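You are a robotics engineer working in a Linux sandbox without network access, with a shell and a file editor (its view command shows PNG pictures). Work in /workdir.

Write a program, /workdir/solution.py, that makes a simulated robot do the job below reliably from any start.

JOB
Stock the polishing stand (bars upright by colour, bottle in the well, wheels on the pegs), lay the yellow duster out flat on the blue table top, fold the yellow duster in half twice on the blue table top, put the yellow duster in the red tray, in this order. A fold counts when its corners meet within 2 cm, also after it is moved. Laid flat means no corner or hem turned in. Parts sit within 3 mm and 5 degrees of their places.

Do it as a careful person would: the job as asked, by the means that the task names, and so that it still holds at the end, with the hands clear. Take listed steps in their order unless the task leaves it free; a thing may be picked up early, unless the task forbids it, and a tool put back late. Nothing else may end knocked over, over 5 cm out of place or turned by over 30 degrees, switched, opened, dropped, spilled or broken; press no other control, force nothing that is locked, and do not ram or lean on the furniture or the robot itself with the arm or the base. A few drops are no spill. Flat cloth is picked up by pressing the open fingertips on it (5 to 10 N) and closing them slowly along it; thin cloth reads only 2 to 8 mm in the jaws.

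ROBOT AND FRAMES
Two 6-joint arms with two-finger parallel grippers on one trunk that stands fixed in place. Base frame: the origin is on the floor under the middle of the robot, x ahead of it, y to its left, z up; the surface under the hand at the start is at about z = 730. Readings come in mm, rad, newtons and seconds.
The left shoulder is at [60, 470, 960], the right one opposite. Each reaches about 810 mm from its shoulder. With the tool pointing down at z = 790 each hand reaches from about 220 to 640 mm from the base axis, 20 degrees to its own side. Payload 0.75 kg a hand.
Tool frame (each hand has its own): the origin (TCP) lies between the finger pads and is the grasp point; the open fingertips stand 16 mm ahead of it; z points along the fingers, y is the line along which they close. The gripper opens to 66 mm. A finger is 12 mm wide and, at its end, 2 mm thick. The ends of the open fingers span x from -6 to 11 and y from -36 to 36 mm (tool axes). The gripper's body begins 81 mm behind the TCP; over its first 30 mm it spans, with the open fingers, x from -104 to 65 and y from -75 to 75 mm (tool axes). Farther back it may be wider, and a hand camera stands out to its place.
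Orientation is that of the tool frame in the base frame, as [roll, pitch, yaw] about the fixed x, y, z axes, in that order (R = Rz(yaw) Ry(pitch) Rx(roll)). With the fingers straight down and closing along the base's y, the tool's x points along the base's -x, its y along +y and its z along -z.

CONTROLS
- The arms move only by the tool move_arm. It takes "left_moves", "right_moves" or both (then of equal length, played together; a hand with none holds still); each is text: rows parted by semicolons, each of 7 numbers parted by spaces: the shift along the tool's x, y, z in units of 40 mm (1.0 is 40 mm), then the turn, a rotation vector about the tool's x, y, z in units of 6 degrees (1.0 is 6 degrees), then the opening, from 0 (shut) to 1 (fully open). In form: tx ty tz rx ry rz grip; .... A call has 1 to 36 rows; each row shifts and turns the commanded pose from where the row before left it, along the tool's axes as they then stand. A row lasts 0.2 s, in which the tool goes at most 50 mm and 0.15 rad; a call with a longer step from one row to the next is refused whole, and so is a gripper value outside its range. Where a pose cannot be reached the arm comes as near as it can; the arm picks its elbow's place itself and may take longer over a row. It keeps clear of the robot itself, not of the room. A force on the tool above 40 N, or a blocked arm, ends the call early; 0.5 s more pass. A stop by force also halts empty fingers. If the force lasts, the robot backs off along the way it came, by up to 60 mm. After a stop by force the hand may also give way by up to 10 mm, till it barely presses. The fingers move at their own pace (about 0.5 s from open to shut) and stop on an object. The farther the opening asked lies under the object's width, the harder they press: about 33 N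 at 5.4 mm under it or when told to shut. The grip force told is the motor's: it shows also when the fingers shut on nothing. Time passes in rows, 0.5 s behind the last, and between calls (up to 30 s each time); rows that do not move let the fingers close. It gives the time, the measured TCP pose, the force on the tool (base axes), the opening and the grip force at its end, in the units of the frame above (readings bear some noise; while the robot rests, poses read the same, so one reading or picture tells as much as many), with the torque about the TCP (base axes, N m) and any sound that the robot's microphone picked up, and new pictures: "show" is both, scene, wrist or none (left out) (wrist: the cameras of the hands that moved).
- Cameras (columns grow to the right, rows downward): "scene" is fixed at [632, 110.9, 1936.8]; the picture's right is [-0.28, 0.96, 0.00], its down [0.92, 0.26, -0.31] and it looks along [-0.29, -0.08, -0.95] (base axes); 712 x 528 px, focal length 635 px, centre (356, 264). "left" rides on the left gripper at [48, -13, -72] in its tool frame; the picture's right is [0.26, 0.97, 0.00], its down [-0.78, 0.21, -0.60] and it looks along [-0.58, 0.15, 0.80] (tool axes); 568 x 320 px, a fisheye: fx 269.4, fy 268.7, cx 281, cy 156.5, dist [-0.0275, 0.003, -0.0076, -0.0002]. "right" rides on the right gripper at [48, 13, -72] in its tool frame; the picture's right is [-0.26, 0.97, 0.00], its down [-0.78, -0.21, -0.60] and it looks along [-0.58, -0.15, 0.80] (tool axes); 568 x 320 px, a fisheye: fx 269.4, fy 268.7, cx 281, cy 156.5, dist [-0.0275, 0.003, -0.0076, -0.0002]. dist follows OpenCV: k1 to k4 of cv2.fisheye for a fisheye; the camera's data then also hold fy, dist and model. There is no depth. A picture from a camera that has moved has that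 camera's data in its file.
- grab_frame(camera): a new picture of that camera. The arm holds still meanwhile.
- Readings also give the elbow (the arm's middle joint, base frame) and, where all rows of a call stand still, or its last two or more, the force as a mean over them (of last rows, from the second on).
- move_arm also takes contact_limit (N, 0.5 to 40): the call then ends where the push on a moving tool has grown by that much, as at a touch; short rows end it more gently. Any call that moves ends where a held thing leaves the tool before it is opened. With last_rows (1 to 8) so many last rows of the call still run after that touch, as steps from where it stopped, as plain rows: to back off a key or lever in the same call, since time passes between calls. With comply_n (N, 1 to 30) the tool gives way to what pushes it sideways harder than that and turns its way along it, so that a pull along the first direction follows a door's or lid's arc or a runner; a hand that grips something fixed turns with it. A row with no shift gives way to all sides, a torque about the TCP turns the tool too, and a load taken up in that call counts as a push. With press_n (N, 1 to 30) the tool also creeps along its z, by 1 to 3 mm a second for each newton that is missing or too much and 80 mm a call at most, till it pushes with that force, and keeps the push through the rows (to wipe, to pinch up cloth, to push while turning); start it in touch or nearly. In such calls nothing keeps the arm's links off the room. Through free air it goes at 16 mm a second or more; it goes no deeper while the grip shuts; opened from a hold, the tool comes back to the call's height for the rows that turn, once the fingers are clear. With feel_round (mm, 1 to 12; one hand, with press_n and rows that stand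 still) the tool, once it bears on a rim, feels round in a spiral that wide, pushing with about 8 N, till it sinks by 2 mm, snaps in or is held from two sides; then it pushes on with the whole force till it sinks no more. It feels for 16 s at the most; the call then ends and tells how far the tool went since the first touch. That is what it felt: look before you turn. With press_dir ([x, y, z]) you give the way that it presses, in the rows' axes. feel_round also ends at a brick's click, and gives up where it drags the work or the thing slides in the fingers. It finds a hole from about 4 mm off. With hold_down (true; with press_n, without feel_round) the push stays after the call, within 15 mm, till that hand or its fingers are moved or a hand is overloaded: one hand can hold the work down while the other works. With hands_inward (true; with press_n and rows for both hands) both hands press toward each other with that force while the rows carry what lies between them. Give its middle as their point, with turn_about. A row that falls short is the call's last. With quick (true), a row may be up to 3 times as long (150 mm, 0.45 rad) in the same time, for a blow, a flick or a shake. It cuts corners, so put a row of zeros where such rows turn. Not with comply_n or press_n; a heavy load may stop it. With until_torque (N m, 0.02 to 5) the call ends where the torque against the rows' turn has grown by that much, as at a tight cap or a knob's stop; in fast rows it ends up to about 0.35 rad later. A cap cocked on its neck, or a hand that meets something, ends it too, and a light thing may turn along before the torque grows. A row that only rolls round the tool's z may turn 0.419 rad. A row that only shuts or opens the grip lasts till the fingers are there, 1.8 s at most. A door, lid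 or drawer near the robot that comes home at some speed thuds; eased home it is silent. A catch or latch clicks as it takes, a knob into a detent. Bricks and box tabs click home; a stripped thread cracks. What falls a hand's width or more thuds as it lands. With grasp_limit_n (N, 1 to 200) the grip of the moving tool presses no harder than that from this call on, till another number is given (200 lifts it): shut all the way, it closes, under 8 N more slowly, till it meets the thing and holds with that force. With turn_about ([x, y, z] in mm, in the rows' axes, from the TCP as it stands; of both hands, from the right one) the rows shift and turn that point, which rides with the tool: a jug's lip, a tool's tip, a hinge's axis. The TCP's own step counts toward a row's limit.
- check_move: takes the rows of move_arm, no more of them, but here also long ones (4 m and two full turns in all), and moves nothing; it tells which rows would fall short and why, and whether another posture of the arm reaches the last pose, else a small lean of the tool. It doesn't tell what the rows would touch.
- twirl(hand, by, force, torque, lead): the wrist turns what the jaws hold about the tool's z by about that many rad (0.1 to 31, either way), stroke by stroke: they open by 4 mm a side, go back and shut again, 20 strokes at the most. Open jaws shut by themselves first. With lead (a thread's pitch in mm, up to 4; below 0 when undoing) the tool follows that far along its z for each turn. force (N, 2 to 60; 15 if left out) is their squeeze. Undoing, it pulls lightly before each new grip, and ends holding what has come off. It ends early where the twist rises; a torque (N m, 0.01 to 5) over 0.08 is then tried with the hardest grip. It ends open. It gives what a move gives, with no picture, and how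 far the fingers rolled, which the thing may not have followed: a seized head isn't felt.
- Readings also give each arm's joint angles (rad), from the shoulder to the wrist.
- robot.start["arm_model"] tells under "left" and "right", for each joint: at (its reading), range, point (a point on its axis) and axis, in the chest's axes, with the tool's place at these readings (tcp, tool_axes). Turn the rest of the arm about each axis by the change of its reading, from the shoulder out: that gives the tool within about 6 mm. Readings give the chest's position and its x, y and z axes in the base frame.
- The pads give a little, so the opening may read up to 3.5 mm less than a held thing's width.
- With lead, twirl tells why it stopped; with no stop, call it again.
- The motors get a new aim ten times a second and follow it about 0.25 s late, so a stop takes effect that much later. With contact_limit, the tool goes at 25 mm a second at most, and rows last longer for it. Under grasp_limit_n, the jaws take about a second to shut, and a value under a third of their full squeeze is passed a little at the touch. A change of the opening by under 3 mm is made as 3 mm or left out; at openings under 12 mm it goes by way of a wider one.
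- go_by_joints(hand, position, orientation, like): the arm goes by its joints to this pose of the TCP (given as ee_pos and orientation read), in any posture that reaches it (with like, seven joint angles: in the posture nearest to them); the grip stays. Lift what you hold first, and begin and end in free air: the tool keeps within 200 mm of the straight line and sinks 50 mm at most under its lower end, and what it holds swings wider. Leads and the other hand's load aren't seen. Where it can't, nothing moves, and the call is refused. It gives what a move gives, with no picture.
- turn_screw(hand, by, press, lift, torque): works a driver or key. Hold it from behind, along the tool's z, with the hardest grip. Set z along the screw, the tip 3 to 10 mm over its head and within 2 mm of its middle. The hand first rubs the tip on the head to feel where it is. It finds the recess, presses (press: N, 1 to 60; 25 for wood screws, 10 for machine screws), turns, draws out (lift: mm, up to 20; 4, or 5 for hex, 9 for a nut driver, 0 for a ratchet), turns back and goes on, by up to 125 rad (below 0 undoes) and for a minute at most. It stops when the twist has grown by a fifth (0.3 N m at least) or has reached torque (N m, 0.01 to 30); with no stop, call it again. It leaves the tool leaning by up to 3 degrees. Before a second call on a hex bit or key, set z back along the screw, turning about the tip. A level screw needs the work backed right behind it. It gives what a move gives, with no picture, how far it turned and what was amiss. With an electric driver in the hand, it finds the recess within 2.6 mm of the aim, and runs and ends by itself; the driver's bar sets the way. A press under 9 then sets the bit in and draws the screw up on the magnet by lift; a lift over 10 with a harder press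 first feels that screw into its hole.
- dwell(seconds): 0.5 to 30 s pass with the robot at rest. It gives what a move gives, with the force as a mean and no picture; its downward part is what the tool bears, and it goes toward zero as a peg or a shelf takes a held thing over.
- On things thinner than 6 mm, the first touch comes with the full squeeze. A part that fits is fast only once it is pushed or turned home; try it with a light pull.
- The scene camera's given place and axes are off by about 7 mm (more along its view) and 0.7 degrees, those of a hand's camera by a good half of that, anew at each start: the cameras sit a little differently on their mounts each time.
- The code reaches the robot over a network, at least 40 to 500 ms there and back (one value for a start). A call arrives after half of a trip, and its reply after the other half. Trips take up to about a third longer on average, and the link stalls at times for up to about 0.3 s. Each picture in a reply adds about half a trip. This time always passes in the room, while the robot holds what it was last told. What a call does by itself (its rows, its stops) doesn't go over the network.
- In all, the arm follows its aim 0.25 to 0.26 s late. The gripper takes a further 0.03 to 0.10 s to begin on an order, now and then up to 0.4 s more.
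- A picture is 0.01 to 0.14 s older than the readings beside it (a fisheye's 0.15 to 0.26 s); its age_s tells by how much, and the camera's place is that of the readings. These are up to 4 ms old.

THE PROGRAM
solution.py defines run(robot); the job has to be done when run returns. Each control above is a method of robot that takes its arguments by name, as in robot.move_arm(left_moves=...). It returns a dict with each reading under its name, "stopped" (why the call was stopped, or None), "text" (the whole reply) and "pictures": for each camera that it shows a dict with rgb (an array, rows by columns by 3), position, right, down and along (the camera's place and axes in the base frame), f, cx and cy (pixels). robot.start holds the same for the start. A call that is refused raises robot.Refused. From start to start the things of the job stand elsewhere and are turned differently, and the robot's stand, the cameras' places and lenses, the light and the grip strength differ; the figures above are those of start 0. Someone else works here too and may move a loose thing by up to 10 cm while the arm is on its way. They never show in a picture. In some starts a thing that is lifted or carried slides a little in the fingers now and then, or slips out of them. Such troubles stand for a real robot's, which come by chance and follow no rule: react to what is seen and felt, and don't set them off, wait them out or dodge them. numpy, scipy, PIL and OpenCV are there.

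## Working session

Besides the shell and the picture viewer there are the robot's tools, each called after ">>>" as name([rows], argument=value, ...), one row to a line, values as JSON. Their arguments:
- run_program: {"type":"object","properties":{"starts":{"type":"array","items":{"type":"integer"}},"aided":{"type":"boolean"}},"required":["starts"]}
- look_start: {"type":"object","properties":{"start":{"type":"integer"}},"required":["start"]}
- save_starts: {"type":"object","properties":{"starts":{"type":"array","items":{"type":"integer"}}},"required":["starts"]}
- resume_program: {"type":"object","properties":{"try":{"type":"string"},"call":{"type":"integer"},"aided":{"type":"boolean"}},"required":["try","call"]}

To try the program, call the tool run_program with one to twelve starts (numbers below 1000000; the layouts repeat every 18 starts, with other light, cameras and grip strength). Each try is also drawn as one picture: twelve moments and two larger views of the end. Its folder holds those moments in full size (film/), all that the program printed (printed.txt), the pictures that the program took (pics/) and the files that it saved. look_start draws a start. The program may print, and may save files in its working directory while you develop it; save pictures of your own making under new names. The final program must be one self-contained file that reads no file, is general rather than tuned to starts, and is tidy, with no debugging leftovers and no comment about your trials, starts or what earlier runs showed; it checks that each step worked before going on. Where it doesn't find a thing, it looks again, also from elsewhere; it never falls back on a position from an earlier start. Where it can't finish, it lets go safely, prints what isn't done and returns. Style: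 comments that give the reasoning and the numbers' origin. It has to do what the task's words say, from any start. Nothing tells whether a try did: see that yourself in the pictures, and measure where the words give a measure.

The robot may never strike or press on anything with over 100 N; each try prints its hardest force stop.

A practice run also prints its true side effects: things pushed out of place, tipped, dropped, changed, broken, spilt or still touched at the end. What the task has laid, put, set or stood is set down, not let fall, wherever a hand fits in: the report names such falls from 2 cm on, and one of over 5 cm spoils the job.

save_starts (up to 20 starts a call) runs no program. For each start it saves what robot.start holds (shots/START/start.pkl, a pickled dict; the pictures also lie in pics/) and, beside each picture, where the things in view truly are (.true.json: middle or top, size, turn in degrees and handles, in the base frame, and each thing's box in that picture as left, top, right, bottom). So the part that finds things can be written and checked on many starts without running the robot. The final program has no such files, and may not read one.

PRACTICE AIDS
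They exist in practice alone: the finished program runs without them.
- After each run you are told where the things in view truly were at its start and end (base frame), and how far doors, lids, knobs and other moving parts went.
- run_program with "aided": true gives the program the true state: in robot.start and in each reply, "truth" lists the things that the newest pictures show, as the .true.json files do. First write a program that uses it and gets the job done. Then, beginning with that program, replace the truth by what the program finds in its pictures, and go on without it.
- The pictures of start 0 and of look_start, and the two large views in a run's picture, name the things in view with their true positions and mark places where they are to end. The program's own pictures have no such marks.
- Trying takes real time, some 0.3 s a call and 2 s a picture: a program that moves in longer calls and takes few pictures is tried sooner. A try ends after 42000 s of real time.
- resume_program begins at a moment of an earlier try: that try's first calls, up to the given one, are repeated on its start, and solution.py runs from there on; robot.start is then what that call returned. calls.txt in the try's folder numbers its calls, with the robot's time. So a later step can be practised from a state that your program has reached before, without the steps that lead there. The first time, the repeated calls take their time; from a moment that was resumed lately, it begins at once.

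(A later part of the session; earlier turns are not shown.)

```bash
cd /workdir && cat src/00_head.py | sed -n 1,103p; sed -n 1,110p src/30_world.py; grep -n "def park" -A22 src/*.py; grep -n "def hovering" -A6 src/*.py
```

```text
"""Stock the polishing stand, spread the duster, fold it twice and put it in the tray.

Lengths are mm, angles rad, poses in the base frame unless a name says otherwise.
"""
import copy
import itertools

import cv2
import numpy as np
from scipy.ndimage import gaussian_filter1d, map_coordinates
from scipy.optimize import least_squares
from scipy.spatial.transform import Rotation

TABLE_Z = 730.0
TABLE_HALF = np.array([240.0, 500.0])
PLATFORM_X, PLATFORM_Z = 182.0, 836.0   # front edge and top of the slab that carries the arms
TIP = 16.0                              # the fingertips stand this far ahead of the TCP
FULL_OPEN = 66.0
UP = np.array([0.0, 0.0, 1.0])
DOWN = np.diag([-1.0, 1.0, -1.0])       # fingers down, closing along y, hand camera on the robot's side
DEG = np.pi / 180


class Failed(Exception):
    """A step could not be done."""


def rot_z(angle):
    c, s = np.cos(angle), np.sin(angle)
    return np.array([[c, -s, 0.0], [s, c, 0.0], [0.0, 0.0, 1.0]])


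def rot_y(angle):
    c, s = np.cos(angle), np.sin(angle)
    return np.array([[c, 0.0, s], [0.0, 1.0, 0.0], [-s, 0.0, c]])


def rot(vector):
    return cv2.Rodrigues(np.asarray(vector, float))[0]


def rotvec(matrix):
    return Rotation.from_matrix(matrix).as_rotvec()


def wrap(angle, period=2 * np.pi):
    return (angle + period / 2) % period - period / 2


def unit(vector):
    return vector / (np.linalg.norm(vector, axis=-1, keepdims=True) + 1e-12)


def norm(vector):
    return np.linalg.norm(vector, axis=-1)


def at(xy, height):
    """The point that lies `height` over the table at xy."""
    return np.array([xy[0], xy[1], TABLE_Z + height])


def hand_turn(yaw, lean=0.0):
    """Tool axes with the jaws level: `lean` swings the fingers from straight down toward heading `yaw`."""
    return rot_z(yaw) @ rot_y(-lean) @ DOWN


class Pose:
    """A rigid placement; `a * b` chains two, `a(points)` carries points into the outer frame."""

    def __init__(self, p=(0.0, 0.0, 0.0), R=np.eye(3)):
        self.p, self.R = np.array(p, float), np.array(R, float)

    def __mul__(self, other):
        return Pose(self(other.p), self.R @ other.R)

    def __call__(self, points):
        return np.asarray(points, float) @ self.R.T + self.p

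    def inv(self):
        return Pose(-self.R.T @ self.p, self.R.T)

    def moved(self, shift, turn=(0.0, 0.0, 0.0)):
        """Shifted, and turned about its own origin, along the outer axes."""
        return Pose(self.p + shift, rot(turn) @ self.R)

    def raised(self, height):
        return Pose(self.p + height * UP, self.R)

    def backed(self, distance):
        """Drawn back along its own z."""
        return Pose(self.p - distance * self.R[:, 2], self.R)

    def toward(self, other, part):
        return self.moved(part * (other.p - self.p), part * rotvec(other.R @ self.R.T))

    @property
    def yaw(self):
        return np.arctan2(self.R[1, 0], self.R[0, 0])


def on_table(x, y, yaw=0.0):
    return Pose((x, y, TABLE_Z), rot_z(yaw))
# ---------------------------------------------------------------- the fixed things and calibration

# The stand in its own frame (middle of the plate, on the table), measured in close pictures of it.
PLATE_HALF, PLATE_TOP, RACK_TOP, PEG_TOP = (62.0, 130.0), 8.0, 26.5, 38.0
STAND_BOX = (-62.0, 62.0, -130.0, 130.0, 0.0, RACK_TOP)
RACK = (11.3, 62.3, -70.5, 130.4)
POCKETS = [(36.7, 28.0 + 60.1 * k) for k in (-1, 0, 1)]
TAG_X, TAG_HALF = (13.7, 21.4), 17.0
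WELL, WELL_RADIUS = (35.0, -100.0), 23.0
PEGS = [(-25.0, 85.2 * k) for k in (1, 0, -1)]
BAR_COLOURS = ("blue", "green", "brown")


def stand_edges():
    (x, y), z = PLATE_HALF, PLATE_TOP
    edges = [edge_line((-x, -y, z), (-x, y, z), (1, 0, 0), RED),
             edge_line((-x, -y, z), (10, -y, z), (0, 1, 0), RED),
             edge_line((-x, y, z), (5, y, z), (0, -1, 0), RED),
             edge_box(*RACK, RACK_TOP, RED, 1),
             edge_ring((*WELL, RACK_TOP - 0.6), WELL_RADIUS, RED, 1),
             edge_ring((WELL[0] - 0.2, WELL[1], RACK_TOP - 0.6), 16.8, RED, -1)]
    for px, py in POCKETS:
        edges.append(edge_box(*TAG_X, py - TAG_HALF, py + TAG_HALF, RACK_TOP, (0.5, 0.2, 0.3), -1, 2.5))
        # The far wall's chamfer is bright, so that edge shows 1.6 mm short of the opening's.
        edges.append(edge_box(px - 12.6, px + 10.7, py - 19.0, py + 19.0, RACK_TOP, GREEN, -1))
    return np.vstack(edges)


def table_edges():
    """The near edge and both ends of the blue top; the far edge lies in the wall's shade."""
    x, y = TABLE_HALF - 0.7             # the rim is a little rounded
    return np.vstack([edge_line((-x, -y, 0), (-x, y, 0), (1, 0, 0), BLUISH, 10),
                      edge_line((-x, -y, 0), (x, -y, 0), (0, 1, 0), BLUE, 10),
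                      edge_line((-x, y, 0), (x, y, 0), (0, -1, 0), BLUE, 10)])


def fingertip_edges(width):
    """The outline of both fingertips as the hand camera sees it, in the tool frame."""
    edges = []
    for side in (-1, 1):
        near, far = np.array([8.2, side * width / 2, TIP]), np.array([-1.4, side * width / 2, TIP])
        edges += [edge_line(near, far, (0, -side, 0), LIGHT, 0.8),
                  edge_line(near + (0, side * 0.5, 0), near + (1.4, side * 9.0, -14), (0, 0, 1), LIGHT, 1.2),
                  edge_line(far, far + (-2.1, 0, -14), (0, -side, 0), LIGHT, 1.2)]
    return np.vstack(edges)


STAND_EDGES, TABLE_EDGES = stand_edges(), table_edges()


def finger_bodies(width):
    """Corner points of two convex bodies that hold the fingers, in the tool frame."""
    return [np.array([(x, side * (width / 2 + y), z) for z, xs, ys in
                      ((TIP, (-2, 9), (0, 2)), (-35, (-11, 16), (0, 36)), (-62, (-16, 24), (0, 46)))
                      for x in xs for y in ys]) for side in (-1, 1)]


def box_points(x0, x1, y0, y1, z0, z1):
    return np.array(list(itertools.product((x0, x1), (y0, y1), (z0, z1))), float)


def arm_bodies(arm):
    """Corner points of convex bodies that hold an arm, in the base frame."""
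    elbow, wrist = arm.joints_at(arm.q)
    cube, pose = box_points(-55, 55, -55, 55, -55, 55), arm.pose
    return [np.vstack([cube + arm.shoulder, cube + elbow]), np.vstack([cube + elbow, cube + wrist]),
            pose(box_points(-115, 70, -80, 80, -200, -60)), *(pose(body) for body in finger_bodies(arm.width))]


class World(Mover):
    """The robot with what its cameras have learnt about its own errors and the fixed things.

    The joints' readings are off by a constant angle each, and every camera sits a little off its
    given place. All of these are fitted together to the edges of the stand and of the table.
    """

    # How far each unknown may be expected to be off: a little over what the robot's description gives.
    SPREAD = {"scene": [6.0, 6.0, 12.0] + [0.7 * DEG] * 3, "stand": [50.0, 50.0, 0.2], "table": [50.0, 50.0, 0.2]}
    for hand in ("left", "right"):
        SPREAD[hand] = [0.7 * DEG] * 3 + [3 * DEG] * 3
        SPREAD[hand + " mount"] = [4.0, 4.0, 6.0] + [0.3 * DEG] * 3

    def __init__(self, robot):
        super().__init__(robot)
        self.errors = {name: np.zeros(len(spread)) for name, spread in self.SPREAD.items()}
        pictures = robot.start["pictures"]
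        self.given = {"scene": given_pose(pictures["scene"])}
        for arm in self.arms:
            self.given[arm.name] = arm.read_pose.inv() * given_pose(pictures[arm.name])
        self.sightings, self.references = [], {}
        self.tag_votes = np.zeros((len(POCKETS), len(BAR_COLOURS)))

    def mount(self, arm, errors=None):
        """The hand camera in the tool frame."""
        error = (errors or self.errors)[arm.name + " mount"]
        return self.given[arm.name].moved(error[:3], error[3:])

    def camera_pose(self, arm, read_q, errors):
        if arm is None:
            return self.given["scene"].moved(errors["scene"][:3], errors["scene"][3:])
        return arm.forward(read_q + errors[arm.name]) * self.mount(arm, errors)

    def thing_pose(self, name, errors=None):
        return on_table(*(self.given[name] + (errors or self.errors)[name]))

    @property
    def stand(self):
        return self.thing_pose("stand")

    @property
src/30_world.py:210:    def park(self, *arms):
src/30_world.py-211-        """Beside the shoulders the hands hide nothing of the table from above."""
src/30_world.py-212-        paths = {}
src/30_world.py-213-        for arm in arms or self.arms:
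src/30_world.py-214-            outward = np.sign(arm.shoulder[1])
src/30_world.py-215-            goal = Pose(arm.shoulder + (215, outward * 170, 10), hand_turn(outward * 20 * DEG))
src/30_world.py-216-            if norm(arm.pose.p - goal.p) > 40:
src/30_world.py-217-                paths[arm] = arm.swing(goal)
src/30_world.py-218-        if paths:
src/30_world.py-219-            self.play(paths)
src/30_world.py-220-
src/30_world.py-221-    def find_table_and_stand(self, view):
src/30_world.py-222-        """First places of both in the scene camera's picture. True if they are found."""
src/30_world.py-223-        def best_of(edges, trials, blur):
src/30_world.py-224-            return max(trials, key=lambda t: edge_score(view, on_table(*t).inv() * view.pose, edges, blur))
src/30_world.py-225-
src/30_world.py-226-        blue = blobs((norm(view.chroma - view.reference) < 0.09) & view.clear, 5000)
src/30_world.py-227-        if not blue:
src/30_world.py-228-            return False
src/30_world.py-229-        spots = view.lift(mask_pixels(grown(blue[0], -2)), 0)[:, :2]
src/30_world.py-230-        middle = np.percentile(spots, (1, 99), axis=0).mean(0)
src/30_world.py-231-        trials = itertools.product(middle[0] + np.arange(-60, 61, 10), middle[1] + np.arange(-100, 101, 10),
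src/30_world.py-232-                                   np.arange(-8, 9, 2) * DEG)
src/50_stock.py:34:def hovering(tool, height):
src/50_stock.py-35-    """The tool drawn back along the fingers till their tips are so high over the table."""
src/50_stock.py-36-    tips = tool((TIP_X, 0, TIP))[2] - TABLE_Z
src/50_stock.py-37-    return tool.backed(max(0.0, height - tips) / -tool.R[2, 2])
src/50_stock.py-38-
src/50_stock.py-39-
src/50_stock.py-40-class Seat:
```

```bash
cd /workdir && for r in 121 122 123; do grep -v -E 'CHECKPOINT|pressed|resumed' runs/${r}_start54/out.txt | cut -c1-220; done
```

```text
[252 0s 0w] JOB f2t(w,c); c=rel(w,'f2')
[253 0s 1w] = start [[72, -148, 1], [72, 149, 1], [74, 150, 1], [75, -146, 1]] top 14 GAP [(3, 3), (4, 4)] [150. 298.] short 3 fill 0.996 -7 None
[258 530s 45w] pinched left [ 1.7 -1.   2.2] [-0.1  2.2  8.9] 8.30
[262 538s 66w] ruck CLOTH [[376, -43, 1], [405, 207, 1], [408, 207, 1], [379, -41, 1]] top 47.00 open 0.40
[263 546s 92w] held 3.60 [345.   88.8 737.2]
[265 549s 102w] hang CLOTH [[397, 90, 26], [392, 93, 28], [391, 105, 29], [401, 80, 39]] top 185.00 open 0.08
[265 549s 102w] path 0.38 3.73
[271 564s 132w] = f2 [[69, -76, 9], [68, -74, 7], [66, -70, 1], [76, -65, 6]] top 36 GAP [13 13] [146. 149.] short 16 fill 0.978 -7 None
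[252 0s 0w] JOB f2t(w,c); c=rel(w,'f2')
[253 0s 1w] = start [[72, -148, 1], [72, 149, 1], [74, 150, 1], [75, -146, 1]] top 14 GAP [(3, 3), (4, 4)] [150. 298.] short 3 fill 0.996 -7 None
[258 526s 26w] pinched left [ 1.9 -1.9  2.2] [0.4 1.7 9.9] 3.60
[262 534s 40w] ruck CLOTH [[377, -39, 1], [402, 206, 1], [405, 206, 1], [380, -37, 1]] top 51.00 open 0.39
[263 541s 61w] held 3.20 [345.3  88.7 737.3]
[265 544s 73w] hang CLOTH [[399, 85, 28], [394, 89, 30], [392, 106, 31], [398, 79, 37]] top 188.00 open 0.08
[265 544s 73w] path 0.38 3.73
[271 560s 103w] = f2 [[73, -71, 8], [73, -68, 6], [71, -64, 1], [76, -64, 8]] top 43 GAP [11  8] [146. 144.] short 12 fill 0.980 -8 None
[252 0s 0w] JOB f2t(w,c,mid=False); c=rel(w,'f2'); survey(w,c); pat(w,c); survey(w,c); c=rel(w,'pat'); t6(w,c,inset=73,deep=19); c=rel(w,'tray'); survey(w,c)
[253 0s 1w] = start [[72, -148, 1], [72, 149, 1], [74, 150, 1], [75, -146, 1]] top 14 GAP [(3, 3), (4, 4)] [150. 298.] short 3 fill 0.996 -7 None
[258 526s 18w] pinched left [-0.2  0.5  2.2] [-2.3  5.  10.1] 3.20
[262 541s 44w] held 3.60 [346.5  88.8 737.6]
[264 544s 52w] hang CLOTH [[383, 70, 22], [377, 85, 25], [388, 87, 29], [387, 68, 29]] top 184.00 open 0.08
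[264 544s 52w] path 0.38 3.73
[270 560s 78w] = f2 [[71, -77, 2], [60, -77, 1], [65, -70, 1], [75, -71, 3]] top 18 GAP [16 16] [147. 150.] short 5 fill 0.998 -7 None
[276 568s 83w] SURVEY  [272, 274, 276]
[285 589s 94w] SURVEY  [281, 283, 285]
[287 594s 97w] = pat [[71, -77, 2], [60, -76, 1], [65, -70, 1], [75, -71, 3]] top 18 GAP [16 16] [147. 150.] short 5 fill 0.998 -7 None
[287 594s 97w] scoop 0.57 -0.66
[290 601s 100w] at [-0.7  0.  -0.3] [-4.6  2.2  3.2]
[292 604s 103w] at [-0.2  1.2 -1.4] [-4.7  2.8  4.5]
[294 606s 108w] held 5.00
[296 611s 120w] over CLOTH [[524, 279, 7], [513, 279, 6], [519, 284, 5], [524, 288, 10]] top 85.00 open 0.20
[301 620s 137w] = tray [[79, -76, 7], [68, -77, 6], [74, -72, 5], [79, -67, 10]] top 20 GAP [15 14] [151. 151.] short 6 fill 0.995 -3 None
[307 628s 141w] SURVEY  [303, 305, 307]
```

```bash
cd /workdir && cp -r src src_old8 2>/dev/null; python3 - <<'EOF'
s=open('src/80_fold.py').read()
a=s.index('    def straddle(')
b=s.index('    def in_tray(')
new='''    def raise_ruck(self, cloth):
        """Take the strip by its middle. A plain pinch there gets the top layer only. But at the first fold the layers
        are joined, and lifted by that they rise in a ruck right across the strip, which the jaws can take from the sides."""
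        arm, (middle, ahead, _) = self.left, cloth.frame()
        centre, depth = cloth.chord(middle, ahead, 24)
        edge, heading = cloth.chord(centre - (depth / 2 - 25) * ahead, left_of(ahead))[0] - 25 * ahead, angle_of(ahead) / DEG

        def path(*stations):
            return gliding(arm, [(at(edge + step * ahead, height), heading, lean, 0) for step, height, lean in stations], 12)

        self.pinch(arm, tips_at(at(edge + 12 * ahead, 0), heading * DEG), SPINE_SPAN)
        self.bear({arm: path((20, 78, 15), (16, 32, 4.5))})
        # Half open, the jaws keep the ruck upright while they slide along it.
        self.hold_still({arm: [24, 44]}, 2)
        self.play({arm: path((depth / 2, 32, 0), (depth / 2, 9, 0))})
        widths = closing(44, 7)
        self.hold_still({arm: widths}, len(widths), grasp_limit_n=200)
        note("held", arm.width, tips(arm))
        self.check_hold(arm)

    def fold_along(self, cloth):
        """The second fold, made like the first: the left hand hangs the strip from its middle, and lays it toward the tray."""
        self.raise_ruck(cloth)
        arm, hang = self.left, HALF - 40
        end = np.array([tips(arm)[0] + 10, self.lane[1] - 95])
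        # The ends meet the table at a shallow angle, or they would buckle. The fingers trail more and more,
        # so that the piece in the jaws comes to lie ahead of them.
        sweep, trail = next(((sweep, trail) for sweep in (125, 100, 75) for trail in (20, 25, 30)
                             if arm.room(tips_at(at(end - (hang + sweep) * Y, hang), 0, -3 * DEG, -trail * DEG)) > 0.03), (75, 35))
        lay = [(hang + sweep, hang + 35, trail), (hang + sweep - 10, hang + 15, trail), (hang, 0.85 * hang, 20),
               (0.72 * hang, 0.72 * hang, 32), (0.45 * hang, 0.55 * hang, 45), (0.2 * hang, 0.32 * hang, 45), (5, 22, 45), (0, 11, 45)]
        note("sweep", sweep, trail)
        self.bear({arm: line(arm.pose, hovering(arm.pose, hang + 40), 14)})
        self.bear({arm: gliding(arm, [(at(end - step * Y, height), 0, -3, trail) for step, height, trail in lay], 18)})
        # The lower finger stays while the jaws open, and is then drawn out from under the fold.
        upper, widths = upper_finger(arm.pose), np.array([13.0, 22.0])
        self.play({arm: [arm.pose.moved(upper * width / 2) for width in widths]}, {arm: widths})
        self.go(arm, arm.pose.moved((0, 36, 8)), arm.pose.moved((0, 50, 40)), speed=12)
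        self.go(arm, hovering(arm.pose, FLIGHT), speed=20)
        self.park(arm)
        self.pat(self.duster(3 * LAYER))

    def pat(self, cloth):
        """What was in the jaws may still stand up. Both fingertips tip it over, on the arc on which it has to fall."""
        arm, (middle, ahead, size) = self.left, cloth.frame()
        report(self, "unpatted", cloth)  # dbg
        out = left_of(ahead)
        for aside in (-32, 32):
            spot = middle + aside * ahead + (HALF - size[1] / 2 - 20) * out
            path = [tips_at(at(spot - step * out, height), angle_of(-out)) for step, height in ((22, 55), (9, 36), (2, 22), (0, 12), (0, 55))]
            self.fly(arm, path[0], opening=50)
            self.go(arm, *path[1:], speed=12)

    def scoop(self, cloth):
        """Take the packet by the middle of its second fold, which bulges so that a slanting finger slides under it."""
        arm, (middle, ahead, size) = self.left, cloth.frame()
        out, widths = np.r_[left_of(ahead), 0], closing(40, 7)
        # Any lower, the fingertip would stick on the table.
        shut = tips_at(at(middle, 4.5) + (size[1] / 2 - SCOOP) * out, angle_of(ahead), -8 * DEG, -38 * DEG)
        gaping = shut.moved(20 * upper_finger(shut))
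        before = gaping.moved((SCOOP + 10) * out)
        note("scoop", arm.room(before), arm.room(shut), self.obstacles().clearance(before(hand_points(40))))
        self.fly(arm, before.raised(60), opening=40)
        self.go(arm, before.raised(4), speed=15)
        self.settle({arm: before})
        self.go(arm, gaping, speed=6)
        self.play({arm: [shut.moved(max(width, 6) / 2 * upper_finger(shut)) for width in widths]}, {arm: widths})
        note("held", arm.width)
        self.check_hold(arm)

    def into_tray(self, cloth):
        """Draw the packet over the rim into the tray. Hung up, its layers would shift on each other."""
        self.scoop(cloth)
        arm, way, heading = self.left, self.tray.R[:2, 1], self.tray.yaw / DEG
        end = self.tray.p[:2] + (HALF / 2 - SCOOP + 10) * way
        stations = [(at(tips(arm)[:2] + 12 * way, 40), angle_of(cloth.frame()[1]) / DEG, -8, 38)]
        stations += [(at(end - step * way, height), heading, -8, trail)
                     for step, height, trail in ((170, 70, 30), (70, 70, 28), (15, 36, 28), (0, 15, 25))]
        self.bear({arm: gliding(arm, stations, 14)})
        self.let_go(arm)

'''
s=s[:a]+new+s[b:]
s=s.replace('''OUTSIDE = 7.0                           # a finger that is to catch an edge sets down so far from it, for the camera's error
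SKEW = -8 * DEG                         # laid so turned, the strip has its right end within the left hand's reach
''','''SKEW = -8 * DEG                         # laid so turned, the strip asks for less of the right arm's reach
SCOOP = 19.0                            # a finger that goes deeper under the packet pushes its layers along


def gliding(arm, stations, speed):
    """A path from where a hand stands through stations. Each has a point for the fingertips and, in degrees,
    the heading, the lean, and how far the fingers trail behind as the hand goes to its left."""
    heading, pitch, back = Rotation.from_matrix(arm.pose.R @ DOWN).as_euler("ZXY", degrees=True)
    rows = paced([(*tips(arm), heading, -back, -pitch), *((*point, *angles) for point, *angles in stations)], speed)
    return [tips_at(row[:3], *row[3:] * (DEG, DEG, -DEG)) for row in rows[1:]]


def upper_finger(pose):
    """The direction from the lower finger to the upper one."""
    return pose.R[:, 1] * np.sign(pose.R[2, 1])
''')
s=s.replace("apart, 14, yaw=SKEW)","apart, 20, yaw=SKEW)")
open('src/80_fold.py','w').write(s)

d=open('dev/debug.py').read()
a=d.index('    if ok is not None and PEEK')
d=d[:a]+'''    if ok is not None and PEEK and size.min() < 175 and size.min() > 130 and (size.max() < 175 or size.max() > 275):
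        ys = (19, -16, -51) if size.max() < 200 else (104, 69, 34, -66, -101, -136)
        a = w.left; ns = []
        for y in ys:
            poses = [tips_at(at(m - 15 * ahead + y * left_of(ahead), 105), angle_of(ahead), -15 * DEG, -p * DEG) for p in (0, 5, 10, 15, 20, 25, 30)]
            pose = next((p for p in poses if a.room(p) > 0.03), None)
            if pose is None: note('no survey'); continue
            w.fly(a, pose, opening=66); ns.append(w.look(a).number)
        note('SURVEY', tag, ns); w.park()
PEEK = False
'''
open('dev/debug.py','w').write(d)
EOF
cat > dev/t63.py <<'EOF'
from dry import *
import dry
lib.cloth_truth=lib.report=lambda *a:None
for run in list(range(48,58))+[61,62]:
    cks=sorted(glob.glob('/workdir/runs/109_start%d/ck*.pkl'%run))
    w=restore(cks[1]); print('==',run,run%18,w.table.p[:2],np.round(w.lane),w.bed,round(w.tray.yaw/DEG))
    w.look=lambda *a: types.SimpleNamespace(number=0)
    c=cloth_in(load('/workdir/runs/101_start41/v223.pkl')); c.outline+=w.bed-c.middle; c.middle=w.bed
    def stats(tag):
        cols=w.obstacles()
        for arm in w.arms:
            P=[p for l in w.log for p in l.get(arm,[])]
            if P: print('  ',tag,arm.name,'room %.2f gap %.1f low %.1f'%(min(arm.room(p) for p in P),min(cols.clearance(p(hand_points(8))) for p in P),min(p(HAND_BODY)[:,2].min() for p in P)-730))
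        w.park(); w.log=[]
    try:
        w.fold_across(c); end=(tips(w.left)+tips(w.right))[:2]/2; stats('f1')
        ahead=rot_z(SKEW)[:2,0]; mid=end+(73-20)*ahead
        c=cloth_in(load('/workdir/runs/101_start41/v239.pkl')); m,a,sz=c.frame(); c.outline=(c.outline-m)@rot_z(SKEW-angle_of(a))[:2,:2].T+mid
        c2=copy.copy(c); m2=np.array([mid[0]+10,w.lane[1]-95+25-73])
        c2.outline=(c.outline-c.frame()[0])@np.c_[ahead,left_of(ahead)]*(1,.5)@np.array([ahead,left_of(ahead)])+m2
        w.duster=lambda h=0:c2
        w.fold_along(c); stats('f2')
        w.into_tray(c2); stats('tray')
    except Lost: print('LOST',traceback.format_exc()[-400:])
EOF
./b.sh main_g && cd dev && python3 t63.py
```

```text
== 48 12 [386.6  32.9] [-146.  220.] [412.   34.2] 1
   pinched both 2.50 2.50
   f1 left room 0.45 gap 14.8 low 77.0
   f1 right room 0.21 gap 15.4 low 72.6
   held 2.50 [346.4  42.  739. ]
   sweep 125 20
   f2 left room 0.02 gap 1.1 low 22.5
   scoop 0.49 0.45 2.29
   held 2.50
   tray left room 0.39 gap 5.6 low 24.1
== 49 13 [437.4 129.2] [-50. 320.] [412.  129.9] 0
   pinched both 2.50 2.50
   f1 left room 0.33 gap 38.6 low 77.0
   f1 right room 0.05 gap 15.3 low 77.0
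   held 2.50 [346.7 129.8 739. ]
   sweep 125 20
   f2 left room 0.33 gap 4.6 low 22.5
   scoop 0.56 0.52 1.15
   held 2.50
   tray left room 0.44 gap -0.7 low 24.1
== 50 14 [489.5 177.3] [ -3. 368.] [415.5 177.5] 0
   pinched both 2.50 2.50
   f1 left room 0.27 gap 40.3 low 77.0
   f1 right room 0.06 gap 15.1 low 52.0
   held 2.50 [346.5 177.4 739. ]
   sweep 125 20
   f2 left room 0.32 gap 2.2 low 22.5
   scoop 0.58 0.54 1.15
   held 2.50
   tray left room 0.46 gap -0.5 low 24.1
== 51 15 [441.4  32. ] [-148.  223.] [412.   32.1] 0
   pinched both 2.50 2.50
   f1 left room 0.45 gap 26.5 low 77.0
   f1 right room 0.34 gap 15.4 low 77.0
   held 2.50 [346.4  44.7 739. ]
   sweep 125 20
   f2 left room 0.06 gap 3.7 low 22.5
   scoop 0.49 0.45 1.15
   held 2.50
   tray left room 0.39 gap -0.2 low 24.1
== 52 16 [443.9  80.7] [-99. 272.] [412.  81.] 0
   pinched both 2.50 2.50
   f1 left room 0.38 gap 26.6 low 77.0
   f1 right room 0.22 gap 15.4 low 77.0
   held 2.50 [347.   94.2 739. ]
   sweep 125 20
   f2 left room 0.34 gap 3.7 low 22.5
   scoop 0.53 0.49 1.15
   held 2.50
   tray left room 0.42 gap -0.7 low 24.1
== 53 17 [492.7 228.4] [ 49. 419.] [418.7 228.8] 0
   pinched both 2.50 2.50
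   CARRY TIGHT right 4.28 0.05
   f1 left room 0.23 gap 40.3 low 77.0
   f1 right room 0.05 gap 4.1 low 22.0
   held 2.50 [342.1 219.7 739. ]
   sweep 125 20
   f2 left room 0.30 gap 1.8 low 22.5
   scoop 0.59 0.55 1.15
   held 2.50
   tray left room 0.41 gap -0.7 low 24.1
== 54 0 [486.1  79.8] [-100.  270.] [412.1  79.6] 0
   pinched both 2.50 2.50
   f1 left room 0.38 gap 33.6 low 77.0
   f1 right room 0.22 gap 15.4 low 77.0
   held 2.50 [347.  92. 739.]
   sweep 125 20
   f2 left room 0.34 gap 3.0 low 22.5
   scoop 0.53 0.49 1.15
   held 2.50
   tray left room 0.41 gap -0.5 low 24.1
== 55 1 [444.7  31.8] [-148.  222.] [412.   32.2] 0
   pinched both 2.50 2.50
   f1 left room 0.45 gap 26.6 low 77.0
   f1 right room 0.34 gap 15.4 low 77.0
   held 2.50 [346.4  43.9 739. ]
   sweep 125 20
   f2 left room 0.05 gap 3.7 low 22.5
   scoop 0.49 0.45 1.15
   held 2.50
   tray left room 0.39 gap 0.3 low 24.1
== 56 2 [437.3 128.8] [-51. 319.] [412. 129.] -1
   pinched both 2.50 2.50
   f1 left room 0.33 gap 39.8 low 77.0
   f1 right room 0.05 gap 15.3 low 77.0
   held 2.50 [346.7 128.9 739. ]
   sweep 125 20
   f2 left room 0.33 gap 3.8 low 22.5
   scoop 0.56 0.52 1.15
   held 2.50
   tray left room 0.44 gap -0.6 low 24.1
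== 57 3 [488.5 231.4] [ 51. 421.] [414.5 231.4] 0
   pinched both 2.50 2.50
   CARRY TIGHT right 2.11 0.07
   f1 left room 0.22 gap 40.3 low 77.0
   f1 right room 0.06 gap 2.1 low 22.0
   held 2.50 [341.3 219.9 739. ]
   sweep 125 20
   f2 left room 0.30 gap 1.8 low 22.5
   scoop 0.59 0.55 1.15
   held 2.50
   tray left room 0.41 gap -0.5 low 24.1
== 61 7 [451.6  78.4] [-101.  269.] [412.   78.5] 0
   pinched both 2.50 2.50
   f1 left room 0.38 gap 26.4 low 77.0
   f1 right room 0.23 gap 14.8 low 77.0
   held 2.50 [346.2  90.5 739. ]
   sweep 125 20
   f2 left room 0.34 gap 2.5 low 22.5
   scoop 0.53 0.49 1.15
   held 2.50
   tray left room 0.41 gap 4.8 low 24.1
== 62 8 [486.9 180.1] [  1. 370.] [412.9 180.9] 0
   pinched both 2.50 2.50
   f1 left room 0.27 gap 40.3 low 77.0
   f1 right room 0.02 gap 15.1 low 52.0
   held 2.50 [346.5 180.8 739. ]
   sweep 125 20
   f2 left room 0.32 gap 2.5 low 22.5
   scoop 0.58 0.54 1.15
   held 2.50
   tray left room 0.47 gap 0.5 low 24.1
```

```bash
cd /workdir && grep -n -v -E 'CHECKPOINT|pressed|RECT|SPREAD' runs/109_start61/out.txt | cut -c1-200 | sed -n 1,110p
```

```text
1:[2 4s 9w] scene stand 460 467 [ 413.4 -228.8  730. ] [448.4  81.3 730. ]
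2:[4 9s 15w] stand seen right 318 332
3:[6 13s 19w] stand seen right 400 414
4:[8 18s 23w] stand seen right 383 389
5:[10 24s 29w] stand seen right 433 454
6:[13 34s 37w] fingers seen right 58 70 [ 4.1  0.3 -8.4]
7:[15 41s 51w] stand seen left 380 441
8:[17 45s 56w] stand seen left 413 454
9:[19 48s 62w] stand seen left 311 467
10:[24 64s 75w] fingers seen left 56 70 [ 0.8  1.1 -1.7]
11:[81 171s 174w] PLAN green [ 322.5 -289.2  766. ] right lean 0.00 width 22.00 direct True
12:[84 179s 179w] pick: seen green 0.94 [0.1 0.5 0. ] -1.21
13:[86 181s 182w] tracked green 0.73 0.94 [0.  0.2 0. ]
14:[86 181s 182w] pick: seen green 0.73 [0.  0.2 0. ] 0.26
15:[89 186s 185w] pick: shut 21.30 22.00 [-1.5  0.1 -0.4]
16:[92 191s 191w] held 0.85 (array([0.4, 0.1, 0.4]), array([ 0.4, -0.2,  0.2]))
17:[92 191s 191w] stand shift 65 87 [-0.1  0.5 -0.8] [-0.  -0.1 -0.1]
18:[98 197s 197w] entry [-1.3 -0.8  1.9]
19:[100 202s 202w] down [0.1 1.2 2.8]
20:[104 207s 207w] tracked green 0.58 0.88 [-0.8 -0.1  0. ]
21:[161 314s 301w] PLAN blue [325.2 -81.8 766. ] right lean 0.00 width 22.00 direct True
22:[164 323s 307w] pick: seen blue 0.95 [0.4 0.3 0. ] 0.65
23:[166 325s 309w] tracked blue 0.76 0.95 [-0.3 -0.1  0. ]
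24:[166 325s 309w] pick: seen blue 0.76 [-0.3 -0.1  0. ] -2.10
25:[169 331s 313w] pick: shut 21.40 22.00 [-0.8 -1.1 -1.8]
26:[170 333s 315w] STOP stopped in row 7 (right hand): the held thing left the tool; the comma
27:[170 333s 315w] dropped
28:[175 344s 325w] PLAN blue [ 290.6 -131.5  747. ] right lean 0.00 width 22.00 direct False
29:[177 347s 328w] pick: seen blue 0.87 [-0.  -0.2  0. ] -0.22
30:[179 350s 330w] tracked blue 0.72 0.95 [0.7 0.7 0. ]
31:[179 350s 330w] pick: seen blue 0.72 [0.7 0.7 0. ] -0.11
32:[182 355s 333w] pick: shut 21.30 22.00 [ 0.1 -1.3 -0.1]
33:[185 360s 339w] held 0.89 (array([-0.3, -0.4,  0.1]), array([-0.1, -1.2,  0.6]))
34:[190 366s 344w] entry [ 0.7 -1.5  2.4]
35:[191 367s 346w] down [ 2.1 -0.2 -0.6]
36:[197 375s 354w] PLAN blue [305.1 -83.6 747. ] left lean 40.00 width 22.00 direct False
37:[200 385s 361w] tracked blue 0.67 0.96 [-0.8  1.   0. ]
38:[200 385s 361w] pick: seen blue 0.67 [-0.8  1.   0. ] -0.80
39:[202 388s 364w] tracked blue 0.56 0.98 [-0.4  0.   0. ]
40:[202 388s 364w] pick: seen blue 0.56 [-0.4  0.   0. ] -0.65
41:[205 394s 368w] pick: shut 21.30 22.00 [ 0.1 -1.3  0.6]
42:[208 403s 378w] held 0.90 (array([0.1, 0. , 0.7]), array([-0.7,  0.4, -0.5]))
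43:[213 410s 384w] entry [0.2 0.2 2.4]
44:[214 411s 385w] down [ 1.6 -2.3  1.4]
45:[221 427s 398w] PLAN blue [305.4 -84.4 766. ] right lean 0.00 width 22.00 direct True
46:[223 430s 401w] pick: seen blue 0.95 [-1.2  0.7  0. ] -1.31
47:[225 433s 403w] tracked blue 0.84 0.95 [-0.2  0.1  0. ]
48:[225 433s 403w] pick: seen blue 0.84 [-0.2  0.1  0. ] -1.33
49:[228 438s 407w] pick: shut 21.30 22.00 [-0.8 -0.4 -2.6]
50:[231 444s 413w] held 0.79 (array([ 0.2,  0.4, -0.5]), array([ 0.4, -0.8,  0.2]))
51:[231 444s 413w] stand shift 92 106 [-0.1 -0.4 -0.2] [-0.1 -0.1 -0.1]
52:[237 451s 419w] entry [ 0.1 -1.9  2.7]
53:[239 471s 440w] TEXT the right tool went since the first touch: [0.3, 2.8, -4.2]
54:[239 471s 440w] felt [ 0.6  0.5 12.9]
55:[239 471s 440w] down [ 0.6  0.5 12.9]
56:[242 474s 444w] held 0.62 (array([ 3. , -0.2, -1.9]), array([ 0.1, 13. ,  0.2]))
57:[242 474s 444w] stand shift 94 108 [-0.8 -0.3 -0.7] [-0.1 -0.1 -0.2]
58:[247 481s 451w] entry [0.1 0.1 3. ]
59:[248 484s 453w] down [-0.2  1.  -0.1]
60:[252 489s 458w] tracked blue 0.45 0.85 [-0.7 -0.2  0. ]
61:[309 595s 546w] PLAN red [ 334.3 -374.3  770. ] right lean 0.00 width 32.00 direct True
62:[312 603s 551w] pick: seen red 0.85 [-0.7  1.   0. ] 0.00
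63:[314 605s 553w] tracked red 0.86 0.62 [ 0.2 -0.5  0. ]
64:[314 605s 553w] pick: seen red 0.86 [ 0.2 -0.5  0. ] -0.00
65:[317 611s 557w] pick: shut 30.20 32.00 [-0.7 -1.2 -1.1]
66:[320 615s 562w] held 0.85 (array([-1.8, -0.4, -1. ]), array([-0.3, -0.6, -0. ]))
67:[320 615s 562w] stand shift 80 100 [ 0.5  0.2 -0.6] [-0.2 -0.  -0.1]
68:[325 621s 568w] entry [ 0.1 -1.6  2.1]
69:[326 624s 571w] down [ 1.1 -0.2  1.7]
70:[330 629s 575w] tracked red 0.55 0.57 [-2.7 -2.   0. ]
71:[387 734s 666w] PLAN grey [ 235.5 -334.3  739. ] right lean 24.00 width 50.00 direct True
72:[390 742s 672w] pick: seen grey 0.93 [ 0.3 -0.5  0. ] 0.00
73:[392 745s 674w] tracked grey 1.00 0.97 [ 0.1 -0.5  0. ]
74:[392 745s 674w] pick: seen grey 1.00 [ 0.1 -0.5  0. ] -0.00
75:[395 751s 677w] pick: shut 48.80 50.00 [-0.9 -1.  -0. ]
76:[398 759s 686w] held 0.96 (array([-0.1, -0.2, -0.1]), array([-0.1,  0.4, -0.1]))
77:[398 759s 686w] stand shift 93 115 [-0.1 -0.1 -0.5] [ 0.1 -0.1 -0.1]
78:[403 765s 691w] entry [-0.   0.1  1.6]
79:[405 778s 705w] STOP stopped in row 3 (right hand): it sank and bears again, or is held fro
80:[405 778s 705w] TEXT the right tool went since the first touch: [-1.7, -1.8, -28.1]
81:[405 778s 705w] felt [-1.3 -1.5 -0.2]
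82:[405 778s 705w] down [-1.3 -1.5 -0.2]
83:[409 783s 709w] tracked grey 0.78 1.00 [-1.1 -1.3  0. ]
84:[466 891s 801w] PLAN grey [243.9  28.6 739. ] right lean 16.00 width 50.00 direct True
85:[469 903s 810w] pick: seen grey 0.94 [0.1 0.1 0. ] -0.00
86:[471 906s 812w] tracked grey 0.61 0.98 [-0.6 -0.   0. ]
87:[471 906s 812w] pick: seen grey 0.61 [-0.6 -0.   0. ] 0.00
88:[474 912s 816w] pick: shut 47.40 50.00 [ 0.8 -1.2 -1.5]
89:[477 921s 827w] held 0.65 (array([-0. , -0.5,  0.9]), array([-0. ,  0.2,  0. ]))
90:[477 921s 827w] stand shift 114 115 [ 0.3  0.  -0.4] [ 0.  -0.  -0.1]
91:[482 928s 833w] entry [0.6 0.5 4.4]
92:[484 937s 844w] STOP stopped in row 3 (right hand): it sank and bears again, or is held fro
93:[484 937s 844w] TEXT the right tool went since the first touch: [0.6, -0.7, -26.3]
94:[484 937s 844w] felt [ 1.5 -0.4  1.1]
95:[484 937s 844w] down [ 1.5 -0.4  1.1]
96:[488 942s 848w] tracked grey 0.72 1.00 [-0.6 -0.3  0. ]
97:[545 1048s 937w] PLAN grey [ 317.1 -197.4  739. ] right lean 0.00 width 50.00 direct True
98:[548 1056s 942w] pick: seen grey 0.95 [ 0.  -1.4  0. ] -0.00
99:[550 1058s 945w] tracked grey 0.83 0.99 [0.3 0.4 0. ]
100:[550 1058s 945w] pick: seen grey 0.83 [0.3 0.4 0. ] -0.00
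101:[553 1063s 948w] pick: shut 47.70 50.00 [0.6 0.1 2.3]
102:[556 1068s 953w] held 0.67 (array([-1. , -0.2,  0.7]), array([-0.1, -1.4, -0. ]))
103:[556 1068s 953w] stand shift 94 94 [-0.   0.1 -1.1] [-0.2 -0.  -0.1]
104:[561 1074s 959w] entry [-0.1  0.9  2.8]
105:[563 1079s 965w] down [ 1.1  1.4 -2.7]
106:[567 1085s 970w] tracked grey 0.68 1.00 [-1.1  1.5  0. ]
107:[625 1194s 1058w] tracked green 0.63 0.87 [-0.6 -1.   0. ]
108:[625 1194s 1058w] tracked blue 0.61 0.83 [ 0.  -0.2  0. ]
109:[625 1194s 1058w] tracked red 0.65 0.73 [ 4.2 -3.5  0. ]
110:[625 1194s 1058w] tracked grey 0.73 1.00 [-1.1 -1.9  0. ]
```

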